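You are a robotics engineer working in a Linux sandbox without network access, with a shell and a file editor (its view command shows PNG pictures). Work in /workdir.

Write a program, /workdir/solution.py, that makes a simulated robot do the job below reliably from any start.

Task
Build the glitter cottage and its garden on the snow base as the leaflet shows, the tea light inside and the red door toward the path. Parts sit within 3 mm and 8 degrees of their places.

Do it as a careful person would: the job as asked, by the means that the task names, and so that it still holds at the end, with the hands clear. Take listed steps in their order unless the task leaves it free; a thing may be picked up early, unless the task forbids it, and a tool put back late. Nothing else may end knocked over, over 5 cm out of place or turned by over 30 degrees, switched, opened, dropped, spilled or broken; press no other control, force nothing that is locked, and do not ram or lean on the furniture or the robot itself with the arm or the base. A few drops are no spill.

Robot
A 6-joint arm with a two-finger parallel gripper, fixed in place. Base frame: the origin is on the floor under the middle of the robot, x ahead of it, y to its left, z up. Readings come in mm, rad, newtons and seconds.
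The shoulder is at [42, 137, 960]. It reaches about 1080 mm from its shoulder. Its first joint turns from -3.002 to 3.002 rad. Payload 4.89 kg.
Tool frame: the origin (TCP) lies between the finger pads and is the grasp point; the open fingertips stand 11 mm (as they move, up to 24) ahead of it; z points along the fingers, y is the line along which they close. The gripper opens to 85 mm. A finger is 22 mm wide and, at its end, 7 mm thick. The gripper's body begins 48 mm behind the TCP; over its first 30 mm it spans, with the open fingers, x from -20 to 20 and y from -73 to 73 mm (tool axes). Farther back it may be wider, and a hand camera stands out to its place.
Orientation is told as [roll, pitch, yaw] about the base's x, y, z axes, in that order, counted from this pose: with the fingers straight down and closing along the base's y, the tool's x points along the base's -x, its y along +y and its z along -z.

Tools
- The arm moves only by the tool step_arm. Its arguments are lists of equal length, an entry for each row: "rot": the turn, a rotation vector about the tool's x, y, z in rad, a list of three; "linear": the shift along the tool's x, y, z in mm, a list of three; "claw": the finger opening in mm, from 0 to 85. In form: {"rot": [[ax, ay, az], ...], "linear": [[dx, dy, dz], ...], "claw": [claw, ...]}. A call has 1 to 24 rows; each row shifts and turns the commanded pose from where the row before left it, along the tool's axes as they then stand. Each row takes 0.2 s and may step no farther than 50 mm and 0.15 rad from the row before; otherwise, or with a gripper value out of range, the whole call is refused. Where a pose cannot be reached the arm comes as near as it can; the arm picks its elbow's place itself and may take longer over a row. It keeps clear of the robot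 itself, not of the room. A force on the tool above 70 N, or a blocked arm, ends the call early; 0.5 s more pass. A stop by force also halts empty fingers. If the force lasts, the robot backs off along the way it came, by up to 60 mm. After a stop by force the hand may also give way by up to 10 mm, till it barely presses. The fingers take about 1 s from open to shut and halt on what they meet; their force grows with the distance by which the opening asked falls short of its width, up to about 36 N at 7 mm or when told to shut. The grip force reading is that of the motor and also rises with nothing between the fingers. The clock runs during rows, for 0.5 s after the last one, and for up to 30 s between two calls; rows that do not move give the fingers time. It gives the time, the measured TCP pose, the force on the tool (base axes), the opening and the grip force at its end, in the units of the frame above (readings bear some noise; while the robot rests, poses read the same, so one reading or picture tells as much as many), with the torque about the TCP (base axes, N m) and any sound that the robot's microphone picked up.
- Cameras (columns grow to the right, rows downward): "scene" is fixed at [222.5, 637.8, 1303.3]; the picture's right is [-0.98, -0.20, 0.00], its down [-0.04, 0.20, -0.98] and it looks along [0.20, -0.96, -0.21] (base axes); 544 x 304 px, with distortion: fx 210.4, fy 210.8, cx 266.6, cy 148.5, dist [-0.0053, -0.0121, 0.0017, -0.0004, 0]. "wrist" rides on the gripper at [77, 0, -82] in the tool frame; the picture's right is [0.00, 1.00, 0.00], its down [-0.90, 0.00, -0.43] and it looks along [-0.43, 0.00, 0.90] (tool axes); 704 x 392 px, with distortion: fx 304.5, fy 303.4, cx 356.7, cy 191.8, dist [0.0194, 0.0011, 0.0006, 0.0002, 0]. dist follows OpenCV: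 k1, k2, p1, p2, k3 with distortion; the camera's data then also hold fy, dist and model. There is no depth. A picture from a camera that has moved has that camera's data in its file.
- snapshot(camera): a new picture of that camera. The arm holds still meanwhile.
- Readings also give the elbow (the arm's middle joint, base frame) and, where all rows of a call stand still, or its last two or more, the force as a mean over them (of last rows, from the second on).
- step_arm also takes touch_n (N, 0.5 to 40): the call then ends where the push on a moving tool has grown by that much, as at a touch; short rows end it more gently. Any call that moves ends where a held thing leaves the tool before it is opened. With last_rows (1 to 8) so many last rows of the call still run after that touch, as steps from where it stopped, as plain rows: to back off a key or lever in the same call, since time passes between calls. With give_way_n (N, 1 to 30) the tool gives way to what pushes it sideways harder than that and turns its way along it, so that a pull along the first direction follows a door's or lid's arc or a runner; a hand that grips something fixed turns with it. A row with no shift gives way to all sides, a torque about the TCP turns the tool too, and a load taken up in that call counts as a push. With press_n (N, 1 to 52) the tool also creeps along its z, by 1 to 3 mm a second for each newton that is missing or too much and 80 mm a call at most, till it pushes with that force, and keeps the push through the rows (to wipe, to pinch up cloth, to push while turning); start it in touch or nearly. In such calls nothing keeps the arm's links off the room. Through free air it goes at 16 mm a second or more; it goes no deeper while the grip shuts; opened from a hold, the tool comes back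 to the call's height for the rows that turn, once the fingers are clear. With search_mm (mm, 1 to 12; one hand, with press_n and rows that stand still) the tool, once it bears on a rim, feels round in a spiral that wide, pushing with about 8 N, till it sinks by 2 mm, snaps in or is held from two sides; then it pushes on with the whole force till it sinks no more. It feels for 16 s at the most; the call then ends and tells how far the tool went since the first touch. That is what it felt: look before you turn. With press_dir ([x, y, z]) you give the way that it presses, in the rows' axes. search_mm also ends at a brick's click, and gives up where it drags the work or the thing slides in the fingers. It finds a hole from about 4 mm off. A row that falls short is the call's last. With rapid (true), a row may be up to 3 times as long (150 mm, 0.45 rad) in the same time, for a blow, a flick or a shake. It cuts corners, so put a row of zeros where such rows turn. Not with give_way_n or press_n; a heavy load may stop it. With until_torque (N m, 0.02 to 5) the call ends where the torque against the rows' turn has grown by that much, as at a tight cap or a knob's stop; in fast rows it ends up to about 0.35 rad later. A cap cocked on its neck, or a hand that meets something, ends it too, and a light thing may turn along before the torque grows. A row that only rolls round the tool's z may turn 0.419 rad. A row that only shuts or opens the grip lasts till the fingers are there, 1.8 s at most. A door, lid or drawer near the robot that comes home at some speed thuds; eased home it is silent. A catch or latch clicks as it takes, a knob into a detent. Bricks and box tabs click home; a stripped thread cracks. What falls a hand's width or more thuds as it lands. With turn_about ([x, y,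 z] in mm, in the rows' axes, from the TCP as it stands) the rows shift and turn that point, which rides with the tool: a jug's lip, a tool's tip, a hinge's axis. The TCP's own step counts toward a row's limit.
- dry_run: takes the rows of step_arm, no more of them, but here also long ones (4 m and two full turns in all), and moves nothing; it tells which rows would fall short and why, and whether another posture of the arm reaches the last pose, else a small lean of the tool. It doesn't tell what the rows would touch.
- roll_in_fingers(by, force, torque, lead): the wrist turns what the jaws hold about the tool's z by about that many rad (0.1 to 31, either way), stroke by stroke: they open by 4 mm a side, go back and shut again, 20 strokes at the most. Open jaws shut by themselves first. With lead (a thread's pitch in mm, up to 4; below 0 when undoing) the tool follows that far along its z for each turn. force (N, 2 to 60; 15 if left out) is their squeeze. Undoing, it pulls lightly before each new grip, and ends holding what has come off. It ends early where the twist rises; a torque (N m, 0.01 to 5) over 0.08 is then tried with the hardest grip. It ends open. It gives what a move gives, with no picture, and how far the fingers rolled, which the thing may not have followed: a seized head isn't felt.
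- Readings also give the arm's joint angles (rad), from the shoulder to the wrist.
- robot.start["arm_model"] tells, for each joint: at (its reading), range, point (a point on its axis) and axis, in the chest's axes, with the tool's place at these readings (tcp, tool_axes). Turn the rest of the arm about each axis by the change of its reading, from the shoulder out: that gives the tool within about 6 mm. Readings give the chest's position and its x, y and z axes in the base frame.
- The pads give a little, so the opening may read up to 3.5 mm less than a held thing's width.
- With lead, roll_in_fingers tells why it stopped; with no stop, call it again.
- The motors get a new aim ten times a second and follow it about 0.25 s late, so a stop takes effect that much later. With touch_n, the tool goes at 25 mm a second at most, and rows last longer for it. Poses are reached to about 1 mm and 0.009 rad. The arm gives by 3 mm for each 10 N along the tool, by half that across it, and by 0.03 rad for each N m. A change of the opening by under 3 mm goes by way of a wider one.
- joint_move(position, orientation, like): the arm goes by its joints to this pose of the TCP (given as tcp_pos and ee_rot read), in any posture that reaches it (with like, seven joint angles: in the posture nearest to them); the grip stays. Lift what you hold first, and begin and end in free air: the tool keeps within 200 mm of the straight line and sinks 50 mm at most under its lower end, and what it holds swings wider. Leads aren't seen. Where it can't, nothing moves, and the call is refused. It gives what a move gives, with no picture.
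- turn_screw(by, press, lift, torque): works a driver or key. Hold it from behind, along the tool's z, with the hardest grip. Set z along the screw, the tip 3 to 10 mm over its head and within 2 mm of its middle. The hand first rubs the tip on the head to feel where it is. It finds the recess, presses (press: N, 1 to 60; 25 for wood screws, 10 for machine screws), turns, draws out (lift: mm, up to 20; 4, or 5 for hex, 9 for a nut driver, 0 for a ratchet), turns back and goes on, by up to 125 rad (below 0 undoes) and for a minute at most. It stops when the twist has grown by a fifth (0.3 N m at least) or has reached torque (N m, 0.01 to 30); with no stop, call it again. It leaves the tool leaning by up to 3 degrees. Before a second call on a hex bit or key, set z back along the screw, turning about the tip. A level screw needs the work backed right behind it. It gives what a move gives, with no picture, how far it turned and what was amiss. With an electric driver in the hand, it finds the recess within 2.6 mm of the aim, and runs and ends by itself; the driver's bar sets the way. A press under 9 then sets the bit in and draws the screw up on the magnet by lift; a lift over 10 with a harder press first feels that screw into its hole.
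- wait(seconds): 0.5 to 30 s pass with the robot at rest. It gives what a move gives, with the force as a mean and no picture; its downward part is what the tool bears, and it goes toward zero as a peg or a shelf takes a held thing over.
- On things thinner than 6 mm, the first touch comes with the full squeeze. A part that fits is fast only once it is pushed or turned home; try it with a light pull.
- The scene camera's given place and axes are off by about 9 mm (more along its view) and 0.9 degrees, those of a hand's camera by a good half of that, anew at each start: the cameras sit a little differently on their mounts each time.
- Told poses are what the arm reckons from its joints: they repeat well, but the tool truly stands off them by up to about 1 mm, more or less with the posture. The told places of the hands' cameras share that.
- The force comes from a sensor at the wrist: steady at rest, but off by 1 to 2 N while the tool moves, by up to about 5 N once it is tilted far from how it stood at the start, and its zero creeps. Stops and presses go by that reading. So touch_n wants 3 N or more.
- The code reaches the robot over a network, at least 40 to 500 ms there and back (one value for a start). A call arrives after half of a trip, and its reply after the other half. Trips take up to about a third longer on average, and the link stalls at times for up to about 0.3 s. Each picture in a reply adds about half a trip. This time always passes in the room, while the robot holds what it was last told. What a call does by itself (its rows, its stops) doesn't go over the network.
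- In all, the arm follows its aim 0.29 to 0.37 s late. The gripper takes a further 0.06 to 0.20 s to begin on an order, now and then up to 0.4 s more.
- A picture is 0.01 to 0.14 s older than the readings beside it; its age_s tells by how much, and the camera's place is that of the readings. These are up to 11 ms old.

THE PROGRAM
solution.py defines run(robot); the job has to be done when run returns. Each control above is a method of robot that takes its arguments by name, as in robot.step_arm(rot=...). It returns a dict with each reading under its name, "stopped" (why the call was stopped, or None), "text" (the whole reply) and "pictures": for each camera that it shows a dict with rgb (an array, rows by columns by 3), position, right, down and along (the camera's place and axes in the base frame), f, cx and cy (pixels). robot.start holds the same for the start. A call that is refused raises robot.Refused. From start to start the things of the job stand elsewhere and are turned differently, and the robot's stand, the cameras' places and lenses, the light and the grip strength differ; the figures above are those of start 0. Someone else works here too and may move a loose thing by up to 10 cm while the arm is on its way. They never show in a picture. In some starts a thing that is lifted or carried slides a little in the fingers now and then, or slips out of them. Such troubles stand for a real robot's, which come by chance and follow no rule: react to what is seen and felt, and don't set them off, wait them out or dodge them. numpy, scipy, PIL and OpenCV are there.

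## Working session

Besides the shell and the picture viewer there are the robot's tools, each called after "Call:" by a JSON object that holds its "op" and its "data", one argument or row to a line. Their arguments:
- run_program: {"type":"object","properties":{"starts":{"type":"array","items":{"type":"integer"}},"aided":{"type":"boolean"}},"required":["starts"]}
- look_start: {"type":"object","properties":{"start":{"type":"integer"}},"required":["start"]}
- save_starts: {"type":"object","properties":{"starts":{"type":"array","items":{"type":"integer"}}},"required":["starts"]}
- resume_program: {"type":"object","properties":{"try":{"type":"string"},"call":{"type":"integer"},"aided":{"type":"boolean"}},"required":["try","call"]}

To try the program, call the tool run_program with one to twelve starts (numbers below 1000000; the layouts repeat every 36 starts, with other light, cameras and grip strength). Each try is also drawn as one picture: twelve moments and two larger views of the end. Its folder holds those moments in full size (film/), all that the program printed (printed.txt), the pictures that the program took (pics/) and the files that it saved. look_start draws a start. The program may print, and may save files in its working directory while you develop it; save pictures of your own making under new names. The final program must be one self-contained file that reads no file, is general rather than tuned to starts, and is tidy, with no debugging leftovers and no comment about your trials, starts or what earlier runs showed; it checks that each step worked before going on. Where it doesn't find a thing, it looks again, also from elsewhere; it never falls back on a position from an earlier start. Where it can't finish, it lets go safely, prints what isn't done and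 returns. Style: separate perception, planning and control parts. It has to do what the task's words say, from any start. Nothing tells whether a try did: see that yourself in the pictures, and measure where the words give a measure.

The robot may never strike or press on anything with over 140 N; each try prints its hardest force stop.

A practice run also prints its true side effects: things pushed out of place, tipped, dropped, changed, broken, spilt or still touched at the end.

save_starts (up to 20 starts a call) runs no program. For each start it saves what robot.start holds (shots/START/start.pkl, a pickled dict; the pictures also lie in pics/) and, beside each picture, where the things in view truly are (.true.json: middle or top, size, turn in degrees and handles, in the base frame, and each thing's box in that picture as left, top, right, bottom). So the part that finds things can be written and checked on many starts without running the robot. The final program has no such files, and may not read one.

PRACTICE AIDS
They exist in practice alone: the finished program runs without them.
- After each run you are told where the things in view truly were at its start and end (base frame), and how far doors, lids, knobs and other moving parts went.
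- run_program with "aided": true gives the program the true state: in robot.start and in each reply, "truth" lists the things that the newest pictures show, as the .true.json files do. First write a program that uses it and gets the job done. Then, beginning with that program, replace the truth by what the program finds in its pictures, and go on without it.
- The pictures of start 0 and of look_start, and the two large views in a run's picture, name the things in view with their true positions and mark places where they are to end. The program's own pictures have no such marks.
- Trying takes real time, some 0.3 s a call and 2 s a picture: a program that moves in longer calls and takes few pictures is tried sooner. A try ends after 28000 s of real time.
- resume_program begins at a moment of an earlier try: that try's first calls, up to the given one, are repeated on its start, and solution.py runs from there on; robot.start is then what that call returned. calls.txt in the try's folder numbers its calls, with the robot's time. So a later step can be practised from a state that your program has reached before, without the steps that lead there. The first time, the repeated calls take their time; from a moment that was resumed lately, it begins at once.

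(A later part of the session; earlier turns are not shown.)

```bash
cd /workdir; cat src/00_head.py src/10_kit.py
```

```text
"""Builds the glitter cottage and its garden on the snow base.

The file runs from the bottom up: geometry and the kit's measures, perception,
planning, control, and last the job itself. Lengths are in mm, angles in rad.
"""
import itertools
from dataclasses import dataclass, field, replace
from functools import cached_property, lru_cache

import cv2
import numpy as np
from scipy import ndimage
from scipy.optimize import least_squares
from scipy.spatial import ConvexHull
from scipy.spatial.transform import Rotation


# =============================================================================
# Geometry
# =============================================================================

UP = np.array([0.0, 0.0, 1.0])
FINGERS_DOWN = np.diag([-1.0, 1.0, -1.0])


class Trouble(Exception):
    """A step did not work out."""


def frame(position=(0, 0, 0), rotation=None):
    """A pose as a 4 x 4 matrix."""
    pose = np.eye(4)
    pose[:3, 3] = position
    if rotation is not None:
        pose[:3, :3] = rotation
    return pose


def turn(vector):
    return Rotation.from_rotvec(vector).as_matrix()


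def turn_vector(rotation):
    return Rotation.from_matrix(rotation).as_rotvec()


def upright(x, y, z, yaw=0.0):
    return frame((x, y, z), turn(UP * yaw))


def nudge(six):
    """The pose made of a shift and a rotation vector."""
    return frame(six[:3], turn(six[3:]))


def as_six(pose):
    return np.r_[pose[:3, 3], turn_vector(pose[:3, :3])]


def inverse(pose):
    return np.linalg.inv(pose)


def apply(pose, points):
    return np.asarray(points, float) @ pose[:3, :3].T + pose[:3, 3]


def shifted(pose, shift):
    return frame(pose[:3, 3] + shift, pose[:3, :3])


def raised(pose, height):
    return shifted(pose, UP * height)


def spun(pose, yaw):
    """A pose turned about its own z."""
    return pose @ upright(0, 0, 0, yaw)


def turns(count, span=2 * np.pi):
    return np.arange(count) * span / count


def yaw_of(pose):
    return np.arctan2(pose[1, 0], pose[0, 0])


def lean_of(pose):
    return np.arccos(np.clip(pose[2, 2], -1, 1))


def heading(angle):
    return np.array([np.cos(angle), np.sin(angle), 0.0])


def wrap(angle, period=2 * np.pi):
    return (angle + period / 2) % period - period / 2


def norm(vectors):
    return np.linalg.norm(vectors, axis=-1)


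def unit(vectors):
    return vectors / np.maximum(norm(vectors), 1e-9)[..., None]


def swing(a, b):
    """The smallest rotation that takes the direction a to b."""
    axis = np.cross(a, b)
    return turn(unit(axis) * np.arctan2(norm(axis), np.dot(a, b)))


def gap_between(a, b):
    """Distance and angle between two poses."""
    return norm(a[:3, 3] - b[:3, 3]), norm(turn_vector(a[:3, :3].T @ b[:3, :3]))


def blend(a, b, share):
    rotation = a[:3, :3] @ turn(share * turn_vector(a[:3, :3].T @ b[:3, :3]))
    return frame(a[:3, 3] + share * (b[:3, 3] - a[:3, 3]), rotation)


def line_of_poses(a, b, step=40.0, turn_step=0.12):
    """Poses from just after a up to b, on a straight line."""
    distance, angle = gap_between(a, b)
    count = max(1, int(np.ceil(max(distance / step, angle / turn_step))))
    return [blend(a, b, (i + 1) / count) for i in range(count)]


def hand_rotation(yaw, pitch=0.0):
    """Fingers down, the camera looking toward yaw; pitch swings the fingers that way too."""
    return turn(UP * yaw) @ turn([0, -pitch, 0]) @ FINGERS_DOWN


def way_up(hands):
    """The steepest way along which the pads slide off what is between them."""
    closing = hands[..., :3, 1]
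    return unit(UP - closing * closing[..., 2:])


def told_pose(reply):
    return frame(reply["tcp_pos"], Rotation.from_euler("xyz", reply["ee_rot"]).as_matrix() @ FINGERS_DOWN)



# =============================================================================
# Shapes of the kit and of the hand
# =============================================================================

class Piece:
    """A convex piece of one colour. Only the outlines of crisp pieces are measured."""

    def __init__(self, points, colour, crisp=True):
        hull = ConvexHull(points)
        _, first, face = np.unique(hull.equations.round(4), axis=0, return_index=True, return_inverse=True)
        self.planes, self.corners = hull.equations[first], hull.points[hull.vertices]
        self.triangles, self.normals = hull.points[hull.simplices], hull.equations[:, :3]
        self.colour, self.crisp = colour, crisp
        self.edges = [(*hull.points[np.delete(simplex, k)], face[i], face[j])
                      for i, simplex in enumerate(hull.simplices)
                      for k, j in enumerate(hull.neighbors[i]) if i < j and face[i] != face[j]]


def block(xs, ys, zs, colour, crisp=True):
    return Piece(list(itertools.product(xs, ys, zs)), colour, crisp)


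def panel(outline, ys, colour, crisp=True):
    """An outline of (x, z) points, thickened along y."""
    return Piece([(x, y, z) for x, z in outline for y in ys], colour, crisp)


def slab(outline, zs, colour, crisp=True):
    """An outline of (x, y) points, thickened along z."""
    return Piece([(x, y, z) for x, y in outline for z in zs], colour, crisp)


def oval(x, y, a, b=None, count=28):
    angles = (np.arange(count) + 0.5) * 2 * np.pi / count
    swell = 2 / (1 + np.cos(np.pi / count))
    return np.c_[x + swell * a * np.cos(angles), y + swell * (b or a) * np.sin(angles)]


def turned(profile, colour, crisp=True, count=28):
    """A round piece from its (radius, z) profile."""
    return Piece([(x, y, z) for radius, z in profile for x, y in oval(0, 0, radius, count=count)], colour, crisp)


def ball(radius, height, colour, crisp=True):
    angles = np.linspace(-1.35, 1.35, 8)
    return turned(zip(radius * np.cos(angles), height + radius * np.sin(angles)), colour, crisp, count=16)


class Solid:
    """A rigid thing made of convex pieces, with samples along its edges and on its skin."""

    SKIN_POINTS = 2000

    def __init__(self, pieces, spacing=2.0):
        self.pieces = pieces
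        self.colours = np.array([piece.colour for piece in pieces])
        self.planes = np.vstack([piece.planes for piece in pieces])
        self.first = np.cumsum([0] + [len(piece.planes) for piece in pieces])[:-1]
        self.corners = np.vstack([piece.corners for piece in pieces])
        self.low, self.high = self.corners.min(0), self.corners.max(0)
        self.centre = (self.low + self.high) / 2
        self.radius = norm(self.corners - self.centre).max()
        self.spacing = spacing

    @cached_property
    def rims(self):
        """Samples of the edges: point, direction, two faces, piece, length, and whether both faces lie bare."""
        rows = []
        for index, piece in enumerate(self.pieces):
            for a, b, *faces in piece.edges if piece.crisp else ():
                length = norm(b - a)
                count = max(1, round(length / self.spacing))
                rows += [(a + (b - a) * (i + 0.5) / count, (b - a) / length, self.first[index] + np.array(faces),
                          index, length / count) for i in range(count) if length > 0.3]
        columns = [np.array(column) for column in zip(*rows)]
        normals = self.planes[columns[2], :3]
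        inward = unit(normals[:, ::-1] - normals * (normals[:, 0] * normals[:, 1]).sum(1)[:, None, None])
        bare = self.distance(columns[0][:, None] + 0.1 * normals - 0.2 * inward) > 0.01
        return [column[bare.any(1)] for column in columns + [bare.all(1)]]

    @cached_property
    def areas(self):
        triangles = np.vstack([piece.triangles for piece in self.pieces])
        return triangles, norm(np.cross(triangles[:, 1] - triangles[:, 0], triangles[:, 2] - triangles[:, 0])) / 2

    @property
    def skin_area(self):
        """The area that each point of the skin stands for."""
        return self.areas[1].sum() / self.SKIN_POINTS

    @cached_property
    def skin(self):
        """Points spread evenly over the outer surface, with their normals and colours."""
        triangles, areas = self.areas
        normals = np.vstack([piece.normals for piece in self.pieces])
        colours = np.repeat(self.colours, [len(piece.normals) for piece in self.pieces])
        steps = np.arange(self.SKIN_POINTS) + 0.5
        which = np.searchsorted(np.cumsum(areas), steps * self.skin_area)
        a, b = np.sqrt(steps * 0.754878 % 1), steps * 0.569840 % 1
        points = np.einsum("nk,nkj->nj", np.c_[1 - a, a * (1 - b), a * b], triangles[which])
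        outside = self.distance(points + 0.05 * normals[which]) > 0.04
        return points[outside], normals[which][outside], colours[which][outside]

    @cached_property
    def probes(self):
        """Points a few mm apart on the edges, to test for collisions."""
        points = np.vstack([np.linspace(a, b, int(norm(b - a) / 4) + 2) for piece in self.pieces
                            for a, b, *_ in piece.edges])
        return points[np.unique(np.round(points / max(3, self.radius / 14)), axis=0, return_index=True)[1]]

    def distance(self, points):
        """How far points lie outside the solid, at least."""
        heights = points @ self.planes[:, :3].T + self.planes[:, 3]
        return np.maximum.reduceat(heights, self.first, axis=-1).min(-1)

    def cast(self, origin, rays):
        """How far each unit ray goes to meet the solid (inf for a miss), and which piece it meets."""
        depth, piece = np.full(len(rays), np.inf), np.zeros(len(rays), int)
        near = norm(np.cross(rays, self.centre - origin)) < self.radius
        if near.any():
            slope = rays[near] @ self.planes[:, :3].T + 1e-12
            reach = -(self.planes[:, :3] @ origin + self.planes[:, 3]) / slope
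            enter = np.maximum.reduceat(np.where(slope < 0, reach, -np.inf), self.first, axis=1)
            leave = np.minimum.reduceat(np.where(slope > 0, reach, np.inf), self.first, axis=1)
            enter[(enter > leave) | (enter < 0)] = np.inf
            depth[near], piece[near] = enter.min(1), enter.argmin(1)
        return depth, piece


WIDE_OPEN = 85.0
CAMERA_SLANT = 0.443
BASE_HEIGHT = 14.0
HOLE_DEPTH = 7.0
SLOT_DEPTH = 10.0
RACK_FLOOR = 5.0
RACK_GROOVE_DEPTH = 11.0
GROOVES = (-110, -66, -22, 22, 66, 110)
FACES = (-1.5, 1.5)
HOLES = ((0, 28, 18.4), (-85, 50, 9.9), (85, 50, 9.9), (-75, -22, 9.9), (80, -20, 12.9), (-30, -40, 7.9))
SLOTS = ((0, 58, 45.5), (0, -2, 45.5), (-58, -68, 35.5), (58, -68, 35.5))
STONES = ((3, -15), (-3, -29), (3, -43), (-3, -57), (3, -71))


def base_shape():
    """The snow base; its frame lies in its top, with the path toward -y."""
    outline = np.vstack([oval(x, y, 10, count=16) for x in (-100, 100) for y in (-70, 70)])
    film = (0, 0.02)
    return Solid([slab(outline, (-0.02, 0), "white"), slab(outline, (-BASE_HEIGHT, -0.02), "shade", False)]
                 + [slab(oval(*hole), film, "socket") for hole in HOLES]
                 + [block((x - half, x + half), (y - 1.68, y + 1.68), film, "socket") for x, y, half in SLOTS]
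                 + [slab(oval(x, y, 8.1, 5.8, count=12), film, "stone") for x, y in STONES], spacing=3.0)


def rack_shape():
    rails = [block((-50, 50), (y + side * 2.1, y + side * 8.9), (RACK_FLOOR, RACK_FLOOR + RACK_GROOVE_DEPTH), "wood")
             for y in GROOVES for side in (-1, 1)]
    return Solid([block((-50, 50), (-125, 125), (0, RACK_FLOOR), "wood")] + rails, spacing=4.0)


def leaflet_shape():
    """The leaning leaflet with its prop; its frame lies in the middle of its foot, and it leans toward +x."""
    sheet = Piece([(x + depth, y, z) for x, z in ((0, 3), (149, 263.5)) for y in (-210, 210) for depth in (0, 1.5)], "paper")
    prop = Piece([(x, y, z) for x, z in ((6, 0), (193, 0), (153, 258)) for y in (-200, 200)], "shade", False)
    return Solid([sheet, prop], spacing=6.0)


def window(half, height):
    return block((-half, half), (-1.55, 1.55), (height - half, height + half), "pane", False)


def gable_shape(feature):
    def eave(x):
        return x, 100 - abs(x) * 0.748

    horns = [panel([(side * 36.9, 36), (side * 45, 36), eave(side * 45), eave(side * 38.3), (side * 36.9, 68.5)],
                   FACES, "blue") for side in (-1, 1)]
    middle = panel([(-33.1, 36), (33.1, 36), (33.1, 71), eave(32), eave(0), eave(-32), (-33.1, 71)], FACES, "blue")
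    return Solid([block((-45, 45), FACES, (0, 36), "blue"), middle, window(7.5, 73), feature] + horns)


def wall_shape():
    legs = [block(xs, FACES, (0, 26.5), "pink") for xs in ((-40, -31.9), (-28.1, 28.1), (31.9, 40))]
    return Solid([block((-40, 40), FACES, (26.5, 58), "pink"), window(11, 32)] + legs)


def fence_shape():
    pickets = [panel([(x - 4.5, 19), (x + 4.5, 19), (x + 4.5, 31), (x, 36), (x - 4.5, 31)], FACES, "ivory")
               for x in np.linspace(-30.5, 30.5, 6)]
    return Solid([block((-35, 35), FACES, (0, 19), "ivory")] + pickets, spacing=1.5)


def roof_shape():
    slopes = [panel([(side * 55, 0), (side * 55, 3.6), (0, 44.8), (0, 41)], (-46, 46), "white") for side in (-1, 1)]
    gloom = panel([(-52, 0), (52, 0), (0, 39)], (-43, 43), "shade", False)
    return Solid(slopes + [gloom, block((-9, 9), (-9, 9), (38, 67.3), "red"),
                           block((-9.1, 9.1), (-9.1, 9.1), (67.3, 68.9), "white")], spacing=3.0)


def foot(radius, height, colour):
    return turned([(radius - 0.6, 0), (radius, 1), (radius, height)], colour, count=36)


def light_shape():
    return Solid([foot(17.9, 16.6, "ivory"), turned([(2.9, 16.6), (4.7, 23), (0.5, 34.5)], "amber", count=12)])


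def tree_shape(colour):
    crown = turned([(11.1, 12), (12.9, 15), (12.8, 25), (9.6, 38), (5.8, 52), (1.7, 66)], colour, count=12)
    return Solid([foot(9.5, 12, "wood"), crown])


def lantern_shape():
    return Solid([foot(7.5, 12.3, "black"), turned([(2.1, 12.3), (2.1, 46)], "black", count=12),
                  turned([(5.5, 46), (6.1, 58)], "amber", count=16),
                  turned([(7, 58), (0.5, 64.3)], "black", count=16)])


def snowman_shape():
    """The nose points along -y."""
    nose = Piece([(x, -9, 37 + z) for x, z in oval(0, 0, 1.8, count=6)] + [(0, -15.5, 37)], "carrot", False)
    return Solid([foot(12.5, 10.5, "snow"), ball(13.7, 19.7, "snow"), ball(10, 37.5, "snow"),
                  turned([(10, 28.5), (10, 31.5)], "red", False, 16), nose,
                  turned([(10, 43.7), (10, 45.2)], "black", count=16),
                  turned([(6, 45.2), (6, 54)], "black", count=16)])


def fingertip_lead(opening):
    """How far the fingertips stand ahead of the TCP."""
    return 24.3 - 57 * (1 - np.sqrt(1 - (opening / 114 - 0.1) ** 2))


@lru_cache(maxsize=None)
def fingers_shape(opening):
    """Both fingers with their links, in the tool frame."""
    inner, tip = opening / 2, fingertip_lead(opening)
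    knuckle_y, knuckle_z = 55 + opening * 0.09, -63 - opening * 0.28
    outlines = [(11, [(inner, tip), (inner + 7.5, tip), (inner + 9, tip - 38), (inner, tip - 38)]),
                (14, [(inner + 2, tip - 36), (inner + 13, tip - 28), (inner + 31, tip - 47), (inner + 28, tip - 57),
                      (inner + 2, tip - 49)]),
                (14, [(inner + 20, tip - 52), (inner + 31, tip - 47), (knuckle_y + 7, knuckle_z),
                      (knuckle_y, knuckle_z - 7), (knuckle_y - 6, knuckle_z)]),
                (20, [(inner + 2, tip - 42), (inner + 13, tip - 40), (20, -80), (7, -77)])]
    return Solid([Piece([(x, side * y, z) for y, z in outline for x in (-half, half)], "hand", False)
                  for half, outline in outlines for side in (-1, 1)])


@lru_cache(maxsize=None)
def hand_shape(opening, shut=None):
    """The gripper with its camera, in the tool frame; with shut, also the pads once they have closed to that."""
    pads = fingers_shape(shut).pieces[:2] if shut else []
    return Solid(fingers_shape(opening).pieces + pads + [
        turned([(38, -150), (38, -82)], "hand", count=12), block((-30, 30), (-38, 38), (-82, -62), "hand"),
        block((60, 102), (-22, 22), (-120, -72), "hand"), block((30, 90), (-15, 15), (-148, -105), "hand"),
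        block((-64, -30), (-24, 24), (-118, -68), "hand")])


# =============================================================================
# The parts, their grips and their seats
# =============================================================================

# How far a gripped part may sit off its place between the pads: along and around the tool's axes.
BY_FACES = (0.6, 0.6, 0.4, 0.003, 0.01, 0.004)
BY_ROUND = (0.6, 0.7, 0.35, 0.012, 0.008, 0.008)
BY_CORNERS = (0.8, 0.7, 0.6, 0.03, 0.04, 0.06)


@dataclass(frozen=True, eq=False)
class Grip:
    """The hand's pose in a thing's frame, the point between the pads, and the thing's width there.

    A width below zero stands for a hole in which the fingers spread to that opening.
    """
    pose: np.ndarray
    middle: np.ndarray
    width: float
    cost: float = 0.0
    precise: bool = False
    edgewise: bool = False
    play: tuple = BY_FACES

    @property
    def ajar(self):
        """The opening at which the fingers pass over the thing."""
        return min(WIDE_OPEN, round(self.width + 13)) if self.width > 0 else 0

    @property
    def squeeze(self):
        """The opening that is asked for to hold the thing; a plate is held only lightly by its edges."""
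        return 7 - self.width if self.width < 0 else self.width - (3.5 if self.edgewise else 9)

    def spun(self, yaw):
        return replace(self, pose=upright(0, 0, 0, yaw) @ self.pose, middle=turn(UP * yaw) @ self.middle)


def pinch(middle, width, rotation, bite, slide=0.0, **traits):
    """A grip whose pads reach past its middle by bite, and lie off it by slide along their breadth."""
    middle = np.array(middle, float)
    position = middle - rotation[:, 2] * (fingertip_lead(abs(width)) - bite) + rotation[:, 0] * slide
    return Grip(frame(position, rotation), middle, width, **traits)


def pitched_grips(width, holds, precise_up_to, farthest, step=10, cost=0.0, play=BY_ROUND):
    """Grips that close along y, for each hold (x, z, bite, slide) and pitch; the first hold is the best."""
    return [pinch((x, 0, z), width, hand_rotation(0, pitch), bite, slide * np.sign(pitch),
                  cost=cost + 1.5 * abs(pitch) + 2 * np.clip(-pitch, 0, 0.35) + 0.5 * (index > 0), play=play,
                  precise=index == 0 and precise_up_to is not None and abs(pitch) < np.radians(precise_up_to + 1))
            for index, (x, z, bite, slide) in enumerate(holds)
            for pitch in np.radians(np.arange(-farthest, farthest + 1, step))]


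def face_grips(middle, corner):
    """Grips on a plate's faces: at the middle of its top, and at either of its upper corners."""
    x, z = corner
    return pitched_grips(3, [middle, (x, z, 8, 0), (-x, z, 8, 0)], 40, 90, play=BY_FACES)


def edge_grips(first, second, inward, leans=(0, 20, 35, 45, 55), cost=1.0):
    """Grips on a plate that lies flat, between two points (x, z) of its rim; the fingers lean to point inward."""
    first, second, inward = (np.array([x, 0, z], float) for x, z in (first, second, inward))
    middle, across, grips = (first + second) / 2, unit(second - first), []
    inward = unit(inward - across * (inward @ across))
    for face, lean, closing in itertools.product((-1, 1), np.radians(leans), (across, -across)):
        down = np.array([0, face, 0])
        along = down * np.cos(lean) + inward * np.sin(lean)
        rotation = np.array([np.cross(closing, along), closing, along]).T
        lowest = middle + 0.8 * down - (2.3 / np.tan(2 * lean) * inward if lean else 0)
        grip = pinch(lowest, norm(second - first), rotation, 0, -11 * np.sign(lean * rotation[:, 0] @ down),
                     cost=cost + lean, edgewise=True, play=BY_CORNERS)
        grips.append(replace(grip, middle=middle))
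    return grips


@dataclass(frozen=True, eq=False)
class Kind:
    name: str
    solid: Solid
    grips: list
    sides: int = 36     # in how many turns about the part's z each grip can be taken
    alike: int = 36     # in how many turns the part looks the same

    @property
    def flat(self):
        return self.sides == 2

    @property
    def round(self):
        return self.sides > 4

    def admits(self, grip):
        """Whether the open hand clears the part, and the pads close on nothing but their hold."""
        hand, probes = hand_shape(grip.ajar), apply(inverse(grip.pose), self.solid.probes)
        return (min(hand.distance(probes).min(), self.solid.distance(apply(grip.pose, hand.corners)).min()) > 1.5
                and (grip.edgewise or fingers_shape(grip.width).distance(probes).min() > -0.8))

    @cached_property
    def rows(self):
        """For each grip, the cheapest first, its turns about z; those that the part does not admit cost inf."""
        rows = [[grip.spun(yaw) for yaw in turns(self.sides)] for grip in sorted(self.grips, key=lambda grip: grip.cost)]
        return [[grip if self.admits(grip) else replace(grip, cost=np.inf) for grip in row] for row in rows]


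DOOR = block((-11, 11), (-3.5, -1.4), (10, 50), "red", False)
GABLE_GRIPS = (face_grips((0, 84, 14, 0), (30, 60)) + edge_grips((26, 0), (40, 71), (-1, 0), (20, 35, 45, 55))
               + edge_grips((45.5, 0), (45.5, 71.3), (-1, 0), (0,)))
TREE_GRIPS = pitched_grips(25, [(0, 20, 6.5, 0), (0, 20, 4, 5)], 30, 90)

TEA_LIGHT = Kind("tea light", light_shape(), (
    pitched_grips(36, [(0, 13.8, 2.6, 0), (0, 10.5, 3.5, -5)], 15, 130, step=5)
    + pitched_grips(9.4, [(0, 23.5, 2.5, -8)], None, 60, step=5, cost=3, play=BY_CORNERS)))
DOOR_GABLE = Kind("door gable", gable_shape(DOOR), GABLE_GRIPS, sides=2, alike=1)
WINDOW_GABLE = Kind("window gable", gable_shape(window(10, 42)), GABLE_GRIPS, sides=2, alike=2)
SIDE_WALL = Kind("side wall", wall_shape(), sides=2, alike=2, grips=(
    face_grips((0, 48, 10, 0), (28, 46))
    + edge_grips((-40, 44), (40, 44), (0, -1)) + edge_grips((20, 0), (20, 58), (-1, 0), cost=1.5)))
FENCE = Kind("fence", fence_shape(), sides=2, alike=2, grips=(
    face_grips((0, 26, 10, 0), (24, 24))
    + edge_grips((-35, 26), (35, 26), (0, -1)) + edge_grips((18.3, 0), (18.3, 36), (-1, 0), cost=2)))
ROOF = Kind("roof", roof_shape(), sides=4, alike=2, grips=(
    pitched_grips(18, [(0, 58, 9, 0), (0, 60, 6, 0)], 60, 110, play=BY_FACES)
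    + [grip.spun(np.pi / 4) for grip in pitched_grips(25.5, [(0, 59, 7, 0)], 50, 60, cost=2, play=BY_CORNERS)]))
GREEN_TREE = Kind("green tree", tree_shape("fir"), TREE_GRIPS)
CREAM_TREE = Kind("cream tree", tree_shape("straw"), TREE_GRIPS)
LANTERN = Kind("lantern", lantern_shape(), pitched_grips(13, [(0, 55, 8, 0), (0, 54, 3.5, 7)], 30, 90))
SNOWMAN = Kind("snowman", snowman_shape(), pitched_grips(27, [(0, 19.7, 6.5, 0), (0, 19.7, 4, 5)], 30, 90), alike=1)

RACK_GRIPS = [pinch((0, GROOVES[0], 12), 17.8, hand_rotation(yaw), 4.5) for yaw in turns(2)]
BASE_GRIPS = [pinch((*HOLES[0][:2], 0), -14.5, hand_rotation(yaw, pitch), 4, cost=2 * pitch)
              for yaw in turns(12) for pitch in (0, 0.08)]


@dataclass(frozen=True, eq=False)
class Seat:
    """Where a part ends, in the base's frame, and how far it travels down in its guides to get there."""
    kind: Kind
    pose: np.ndarray
    depth: float


def socket(kind, place):
    depth = SLOT_DEPTH if kind.flat else HOLE_DEPTH
    return Seat(kind, upright(*place[:2], -depth), depth)


LEAFLET_ORDER = (
    socket(TEA_LIGHT, HOLES[0]), socket(WINDOW_GABLE, SLOTS[0]), socket(DOOR_GABLE, SLOTS[1]),
    Seat(SIDE_WALL, upright(-35, 28, 0, np.pi / 2), 39), Seat(SIDE_WALL, upright(35, 28, 0, np.pi / 2), 39),
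    Seat(ROOF, upright(0, 28, 49), 0),
    socket(GREEN_TREE, HOLES[1]), socket(GREEN_TREE, HOLES[2]), socket(CREAM_TREE, HOLES[3]),
    socket(LANTERN, HOLES[5]), socket(SNOWMAN, HOLES[4]), socket(FENCE, SLOTS[2]), socket(FENCE, SLOTS[3]))
```

```bash
cd /workdir; cat src/20_view.py src/25_fit.py src/30_table.py
```

```text
# =============================================================================
# Perception: pictures
# =============================================================================

# Each colour: log(green / red), log(green / blue), the spread of these, and the range of
# log brightness against the table's.
COLOURS = {
    "table": (0.45, 0.16, 0.07, -1.7, 0.8),
    "white": (0.0, 0.0, 0.06, 0.8, 3.2),
    "snow": (0.0, 0.03, 0.08, -0.8, 2.0),
    "shade": (0.1, 0.08, 0.1, -4.0, 0.6),
    "stone": (0.02, -0.04, 0.06, -0.6, 1.3),
    "socket": (-0.15, 0.3, 0.15, -2.5, 1.0),
    "ivory": (-0.11, 0.22, 0.07, -0.9, 2.3),
    "paper": (-0.07, 0.17, 0.09, 0.5, 2.6),
    "straw": (-0.17, 0.42, 0.07, -0.7, 1.3),
    "wood": (-0.44, 0.76, 0.1, -2.0, 1.0),
    "amber": (-0.6, 1.55, 0.2, -1.3, 1.2),
    "carrot": (-0.85, 0.6, 0.2, -1.6, 0.8),
    "pane": (-0.5, 1.0, 0.35, -1.3, 1.0),
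    "fir": (0.85, 0.55, 0.1, -2.6, -0.5),
    "blue": (0.62, -0.26, 0.09, -2.0, 1.0),
    "pink": (-0.86, -0.12, 0.1, -2.0, 1.0),
    "red": (-1.45, 0.0, 0.22, -4.0, -0.7),
    "black": (0.05, 0.03, 0.13, -6.0, -1.0),
}
USUAL_GREY = (-0.15, 0.17)


def likeness(tones, colour):
    """How well tones (as View.tones gives them) go with a colour, from 0 to 1."""
    u, v, spread, darkest, brightest = np.moveaxis(np.float32(COLOURS[colour] if isinstance(colour, str) else colour), -1, 0)
    brightness = tones[..., 2]
    spread = spread + 0.08 * np.hypot(u, v) + 0.05 * np.maximum(-1 - brightness, 0)
    off = ((tones[..., 0] - u) ** 2 + (tones[..., 1] - v) ** 2) / spread ** 2
    off += (np.maximum(np.maximum(darkest - brightness, brightness - brightest), 0) / 0.2) ** 2
    return 1 / (1 + (off / 4) ** 2)


def told_camera(picture):
    return frame(picture["position"], np.array([picture["right"], picture["down"], picture["along"]]).T)


class View:
    """A picture and where it was taken from. All wrist views share one mount, which calibration refines."""

    def __init__(self, picture, hand=None, mount=None, opening=None, before=None):
        self.hand = told_camera(picture) if hand is None else hand
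        self.mount = np.eye(4) if mount is None else mount
        self.opening, self.load = opening, []
        self.light = (picture["rgb"].astype(np.float32) / 255) ** 2.2
        self.size = np.array(self.light.shape[1::-1])
        self.focal = np.array([picture["f"], picture.get("fy", picture["f"])])
        self.middle = np.array([picture["cx"], picture["cy"]])
        self.distortion = np.array(picture.get("dist", np.zeros(5)), float)
        soft = cv2.GaussianBlur(self.light, (0, 0), 1.2)
        red, green, blue = np.moveaxis(np.log(soft + 0.002), -1, 0)
        hue = np.stack([green - red, green - blue], -1)
        self.grey = before.grey if before else USUAL_GREY if opening is None else np.median(hue[self.fingers(0)], axis=0)
        hue -= self.grey
        self.green = (hue[..., 0] > 0.34) & (hue.sum(-1) > 0.31) & (abs(hue[..., 1]) < 0.3)
        self.gain = before.gain if before else np.full(3, 10, np.float32)
        if self.green.mean() > 0.03:
            table = np.exp([-COLOURS["table"][0], 0, -COLOURS["table"][1]])
            self.gain = np.float32(table / np.median(soft[self.green], axis=0))
        self.tones = self.tone(cv2.GaussianBlur(self.light, (0, 0), 0.7))

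    def tone(self, light):
        """Hue (two values) and brightness, on a log scale that the table's colour fixes."""
        red, green, blue = np.moveaxis(np.log(np.maximum(light, 0) * self.gain + 0.015), -1, 0)
        return np.stack([green - red, green - blue, green], -1)

    @property
    def pose(self):
        return self.hand @ self.mount

    @property
    def eye(self):
        return self.pose[:3, 3]

    def lens(self, local):
        """Pixels of points given in the camera's frame."""
        k1, k2, p1, p2, k3 = self.distortion
        x, y = np.moveaxis(np.clip(local[..., :2] / np.maximum(local[..., 2:], 1e-3), -1.6, 1.6), -1, 0)
        r2 = x * x + y * y
        swell = 1 + r2 * (k1 + r2 * (k2 + r2 * k3))
        return self.middle + self.focal * np.stack([x * swell + 2 * p1 * x * y + p2 * (r2 + 2 * x * x),
                                                    y * swell + 2 * p2 * x * y + p1 * (r2 + 2 * y * y)], -1)

    def project(self, points):
        return self.lens(apply(inverse(self.pose), points))

    def rays(self, pixels):
        """Unit directions through pixels, in the base frame."""
        local = np.c_[(pixels - self.middle) / self.focal, np.ones(len(pixels))]
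        for _ in range(3):
            local[:, :2] += (pixels - self.lens(local)) / self.focal
        return unit(local) @ self.pose[:3, :3].T

    def within(self, pixels, margin=1):
        return ((pixels >= margin) & (pixels <= self.size - 1 - margin)).all(-1)

    @staticmethod
    def read(image, pixels, smooth=cv2.INTER_LINEAR):
        """Values of an image at a two-dimensional array of pixels."""
        return cv2.remap(image, pixels.astype(np.float32), None, smooth, borderMode=cv2.BORDER_REPLICATE)

    def fingers(self, margin=3):
        """Mask of what the fingers hide, and the load: corners of convex pieces, in the tool frame."""
        mask = np.zeros(self.light.shape[:2], np.uint8)
        if self.opening is not None:
            for outline in [piece.corners for piece in fingers_shape(round(self.opening)).pieces] + self.load:
                corners = apply(inverse(self.mount), outline)
                pixels = self.middle + self.focal * corners[:, :2] / np.maximum(corners[:, 2:], 8)
                cv2.fillConvexPoly(mask, cv2.convexHull(pixels.round().astype(np.int32)), 1)
        return cv2.dilate(mask, np.ones((2 * margin + 1,) * 2)) > 0


# =============================================================================
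# Perception: fitting shapes to pictures
# =============================================================================

@dataclass(eq=False)
class Thing:
    """A solid and where it was last seen."""
    name: str
    solid: Solid
    pose: np.ndarray = None

    @property
    def centre(self):
        return apply(self.pose, self.solid.centre)

    @property
    def corners(self):
        return apply(self.pose, self.solid.corners)

    def at(self, pose):
        return Thing(self.name, self.solid, pose)

    def gap(self, others, most=100.0):
        """How near it comes to any of the others."""
        pairs = [pair for other in others for pair in ((self, other), (other, self))
                 if norm(other.centre - self.centre) < other.solid.radius + self.solid.radius + most]
        return min([most] + [a.solid.distance(apply(inverse(a.pose) @ b.pose, b.solid.probes)).min() for a, b in pairs])


def cast(things, eye, rays):
    """For each ray: how far it goes, the number of the thing it meets (-1 for none), and the colour there."""
    depth, which, colour = np.full(len(rays), np.inf), np.full(len(rays), -1), np.full(len(rays), "table", "U8")
    for index, thing in enumerate(things):
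        reach, piece = thing.solid.cast(apply(inverse(thing.pose), eye), rays @ thing.pose[:3, :3])
        nearer = reach < depth
        depth[nearer], which[nearer], colour[nearer] = reach[nearer], index, thing.solid.colours[piece[nearer]]
    return depth, which, colour


def in_sight(view, points):
    """Pixels of points, and whether each is in the picture and clear of the fingers."""
    pixels = view.project(points)
    clear = view.within(pixels, 4)
    columns, rows = pixels[clear].round().astype(int).T
    clear[clear] = ~view.fingers()[rows, columns]
    return pixels, clear


@dataclass
class Edges:
    """Points on a thing's edges, and where a picture shows each across its edge."""
    view: View
    points: np.ndarray
    pixels: np.ndarray
    normals: np.ndarray
    weights: np.ndarray
    found: np.ndarray

    def misfit(self, pose, camera=None):
        local = apply(inverse(self.view.pose if camera is None else camera) @ pose, self.points)
        return ((self.view.lens(local) - self.pixels) * self.normals).sum(1)


def expected_edges(view, thing, others):
    """The visible outlines and creases of a thing: samples, pixel normals, weights, and colours on both sides."""
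    points, along, faces, pieces, lengths, bare = thing.solid.rims
    planes = thing.solid.planes
    eye = apply(inverse(thing.pose), view.eye)
    facing = (planes[faces][..., :3] * unit(eye - points)[:, None]).sum(-1)
    normals = planes[faces][..., :3]
    crease = bare & (facing.min(1) > 0.15) & ((normals[:, 0] * normals[:, 1]).sum(1) < 0.85)
    world = apply(thing.pose, points)
    pixels, clear = in_sight(view, world)
    keep = clear & (crease | (facing[:, 0] * facing[:, 1] < 0))
    points, along, pieces, lengths, normals, crease, world, pixels = (
        column[keep] for column in (points, along, pieces, lengths, normals, crease, world, pixels))

    tangent = view.project(apply(thing.pose, points + 0.1 * along)) - pixels
    across = unit(tangent)[:, ::-1] * [1, -1]
    rise = normals @ thing.pose[2, :3]
    lower = np.where(rise[:, 0] < rise[:, 1], 1, -1)[:, None] * (normals[:, 0] - normals[:, 1])
    middles = np.array([piece.corners.mean(0) for piece in thing.solid.pieces])[pieces]
    outward = np.where(crease[:, None], lower, unit(points - middles))
    across *= np.sign(((view.project(apply(thing.pose, points + 0.1 * outward)) - pixels) * across).sum(1))[:, None]

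    rays = np.vstack([unit(world - view.eye), view.rays(pixels - 0.7 * across), view.rays(pixels + 1.2 * across)])
    depth, which, colour = (column.reshape(3, -1) for column in cast([thing] + others, view.eye, rays))
    distance = norm(world - view.eye)
    seam = (which[2] == 0) & (colour[2] == colour[1]) & (abs(depth[2] - distance) < 4)
    keep = ((depth[0] > distance - 0.25) & (which[1] == 0) & (colour[1] == thing.solid.colours[pieces])
            & (depth[2] > distance - 4) & (crease | ~seam))
    weights = np.minimum(lengths * norm(tangent) * 10 / 4, 1) * np.where(crease, 0.5, 1)
    return (column[keep] for column in (points, pixels, across, weights, colour[1], colour[2], crease))


def trace(view, thing, others, reach):
    """Looks for each expected edge within reach (mm) of its place."""
    points, pixels, across, weights, inside, outside, crease = expected_edges(view, thing, others)
    if not len(points):
        return Edges(view, points, pixels, across, weights, np.zeros(0, bool))
    reach = max(1.5, reach * view.focal[0] / norm(thing.centre - view.eye))
    offsets = np.arange(-np.ceil(reach) - 3, np.ceil(reach) + 3.1, 0.5)
    light = view.read(view.light, pixels[:, None] + offsets[:, None] * across[:, None], cv2.INTER_CUBIC)
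    sideways = across[:, None, ::-1] * [1, -1]
    for side in (-0.8, 0.8):
        light += view.read(view.light, pixels[:, None] + offsets[:, None] * across[:, None] + side * sideways,
                           cv2.INTER_CUBIC)
    light /= 3
    smooth = ndimage.uniform_filter1d(light, 3, axis=1)
    before, after, offsets = smooth[:, :-8], smooth[:, 8:], offsets[4:-4]

    # The step between the two sides, weighed by the noise in each channel, is steepest on the edge.
    step = unit((after - before) / (after + before + 0.01))
    slope = light[:, 2:] - light[:, :-2]
    left, steep, right = ((slope[:, 3 + k:slope.shape[1] - 3 + k] * step).sum(-1) for k in (-1, 0, 1))
    peak = (steep >= left) & (steep > right) & (steep > 0) & (abs(offsets) <= reach)
    before, after = view.tone(before), view.tone(after)
    contrast = norm((after - before) * [2, 2, 1])
    inner, outer = (np.array([COLOURS[name] for name in names])[:, None] for names in (inside, outside))
    fitting = (0.1 + likeness(before, inner)) * (0.3 + likeness(after, outer))
    fitting *= np.where(crease[:, None] & (after[..., 2] > before[..., 2]), 0.3, 1)
    merit = peak * (contrast > 0.15) * contrast / (contrast + 0.5) * fitting / (1 + 0.5 * (offsets / reach) ** 2)
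    best = np.arange(len(points)), merit.argmax(1)
    fraction = 0.5 * (left - right)[best] / np.minimum((left - 2 * steep + right)[best], -1e-9)
    shift = offsets[best[1]] + 0.5 * np.clip(fraction, -0.5, 0.5)
    return Edges(view, points, pixels + shift[:, None] * across, across, weights, merit[best] > 0.06)


def adjust(misfit, weights, spread, scale, start):
    """Parameters with these spreads about zero that make the misfits (pixels) small, outliers aside."""
    values = start.copy()
    for _ in range(6):
        errors = misfit(values)
        slopes = np.stack([(misfit(values + step) - errors) / 1e-4 for step in 1e-4 * np.eye(len(values))], 1)
        trust = weights / (1 + (errors / scale) ** 2) ** 2 / (0.6 * scale) ** 2
        stiffness = slopes.T @ (slopes * trust[:, None]) + np.diag(1 / spread ** 2)
        values -= np.linalg.solve(stiffness, slopes.T @ (trust * errors) + values / spread ** 2)
    return values


@dataclass
class Fit:
    pose: np.ndarray
    support: float
    amount: float


def fit(thing, views, others, spread, reach=6.0, pivot=None):
    """Moves a thing, by about spread along and around the pivot's axes, till its edges lie on the pictures'."""
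    pivot = thing.pose if pivot is None else pivot
    others = [other for other in others if other is not thing]
    spread, values = np.array(spread, float), np.zeros(6)

    def moved(six):
        return pivot @ nudge(six) @ inverse(pivot) @ thing.pose

    for span in [span for span in (reach, reach * 0.7, reach * 0.45, reach * 0.25) if span > 1] + [1.0, 0.7]:
        traces = [trace(view, thing.at(moved(values)), others, span) for view in views]
        weights = np.concatenate([edges.weights * edges.found for edges in traces])

        def misfit(six):
            return np.concatenate([edges.misfit(moved(six)) for edges in traces])

        values = adjust(misfit, weights, spread, 0.7 * span + 0.1, values)
    amount = sum(edges.weights.sum() for edges in traces)
    return Fit(moved(values), weights @ (abs(misfit(values)) < 1) / max(amount, 1), amount)


def calibrate(base, views, poses):
    """Refines the camera's mount, which the views share, till the poses in which they show the base agree."""
    mount, start = views[0].mount.copy(), base.pose
    spread, values = np.array([6, 6, 6, 0.012, 0.012, 0.012, 20, 20, 20, 0.002, 0.002, 0.1]), np.zeros(12)
    traces = [trace(view, base.at(pose), [], 1.0) for view, pose in zip(views, poses)]
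    weights = np.concatenate([edges.weights * edges.found * (abs(edges.misfit(pose)) < 0.7)
                              for edges, pose in zip(traces, poses)])

    def misfit(twelve):
        return np.concatenate([edges.misfit(start @ nudge(twelve[6:]), edges.view.hand @ mount @ nudge(twelve[:6]))
                               for edges in traces])

    for scale in (40, 10, 2, 0.8):
        values = adjust(misfit, weights, spread, scale, values)
    views[0].mount[:] = mount @ nudge(values[:6])
    base.pose = start @ nudge(values[6:])
    return weights @ (abs(misfit(values)) < 1) / max(sum(edges.weights.sum() for edges in traces), 1)


# =============================================================================
# Perception: the table
# =============================================================================

USUAL_TABLE_HEIGHT = 750.0


def green_ground(views, height):
    """Points (x, y) of the largest patch at this height that some picture shows in the table's hue."""
    step = 4.0
    grid = np.stack(np.meshgrid(np.arange(-300, 1500, step), np.arange(-1300, 1300, step), [height]), -1)[:, :, 0]
    patch = np.zeros(grid.shape[:2], bool)
    for view in views:
        pixels = view.project(grid)
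        patch |= (view.read(view.green.astype(np.uint8), pixels, cv2.INTER_NEAREST) > 0) & view.within(pixels)
    patch = ndimage.binary_opening(patch, np.ones((7, 7)))
    groups, count = ndimage.label(ndimage.binary_dilation(patch, iterations=12))
    if not count:
        return np.zeros((0, 2))
    return grid[patch & (groups == 1 + np.bincount(groups[patch])[1:].argmax())][:, :2]


@dataclass
class Table:
    """The table top: x of its frame points away from the robot, y to the left."""
    pose: np.ndarray
    half: np.ndarray
    walled_side: float = -1.0
    wall_gaps: np.ndarray = field(default_factory=lambda: np.full(2, -4.0))

    @classmethod
    def around(cls, points, height):
        centre, sides, degrees = cv2.minAreaRect(points.astype(np.float32))
        away = np.arctan2(centre[1], centre[0])
        yaw = away + wrap(np.radians(degrees) - away, np.pi / 2)
        swapped = abs(wrap(yaw - np.radians(degrees), np.pi)) > 1
        return cls(upright(*centre, height, yaw), np.array(sides[::-1] if swapped else sides) / 2 + 2)

    @property
    def height(self):
        return self.pose[2, 3]

    @property
    def yaw(self):
        return yaw_of(self.pose)

    def point(self, depth, side, rise=0.0):
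        """A point by its shares (-1 to 1) of the table's half depth and half width."""
        return apply(self.pose, [depth * self.half[0], side * self.half[1], rise])

    def margin(self, points):
        """How far points lie inside the table's edges."""
        return (self.half - abs(apply(inverse(self.pose), points)[..., :2])).min(-1)

    def overhang(self, points):
        """How far points lie beyond the table's back and beyond its end at the wall."""
        return apply(inverse(self.pose), points)[..., :2] * [1, self.walled_side] - self.half

    def wall_room(self, points):
        return (self.wall_gaps - self.overhang(points)).min(-1)

    def learn_walls(self, rack, things):
        """The rack stands at the open end, and the walls are no nearer than the things show."""
        self.walled_side = -np.sign(apply(inverse(self.pose), rack.centre)[1])
        farthest = self.overhang(np.vstack([thing.corners for thing in things])).max(0)
        self.wall_gaps = np.clip(farthest + 2, self.wall_gaps, 8)
```

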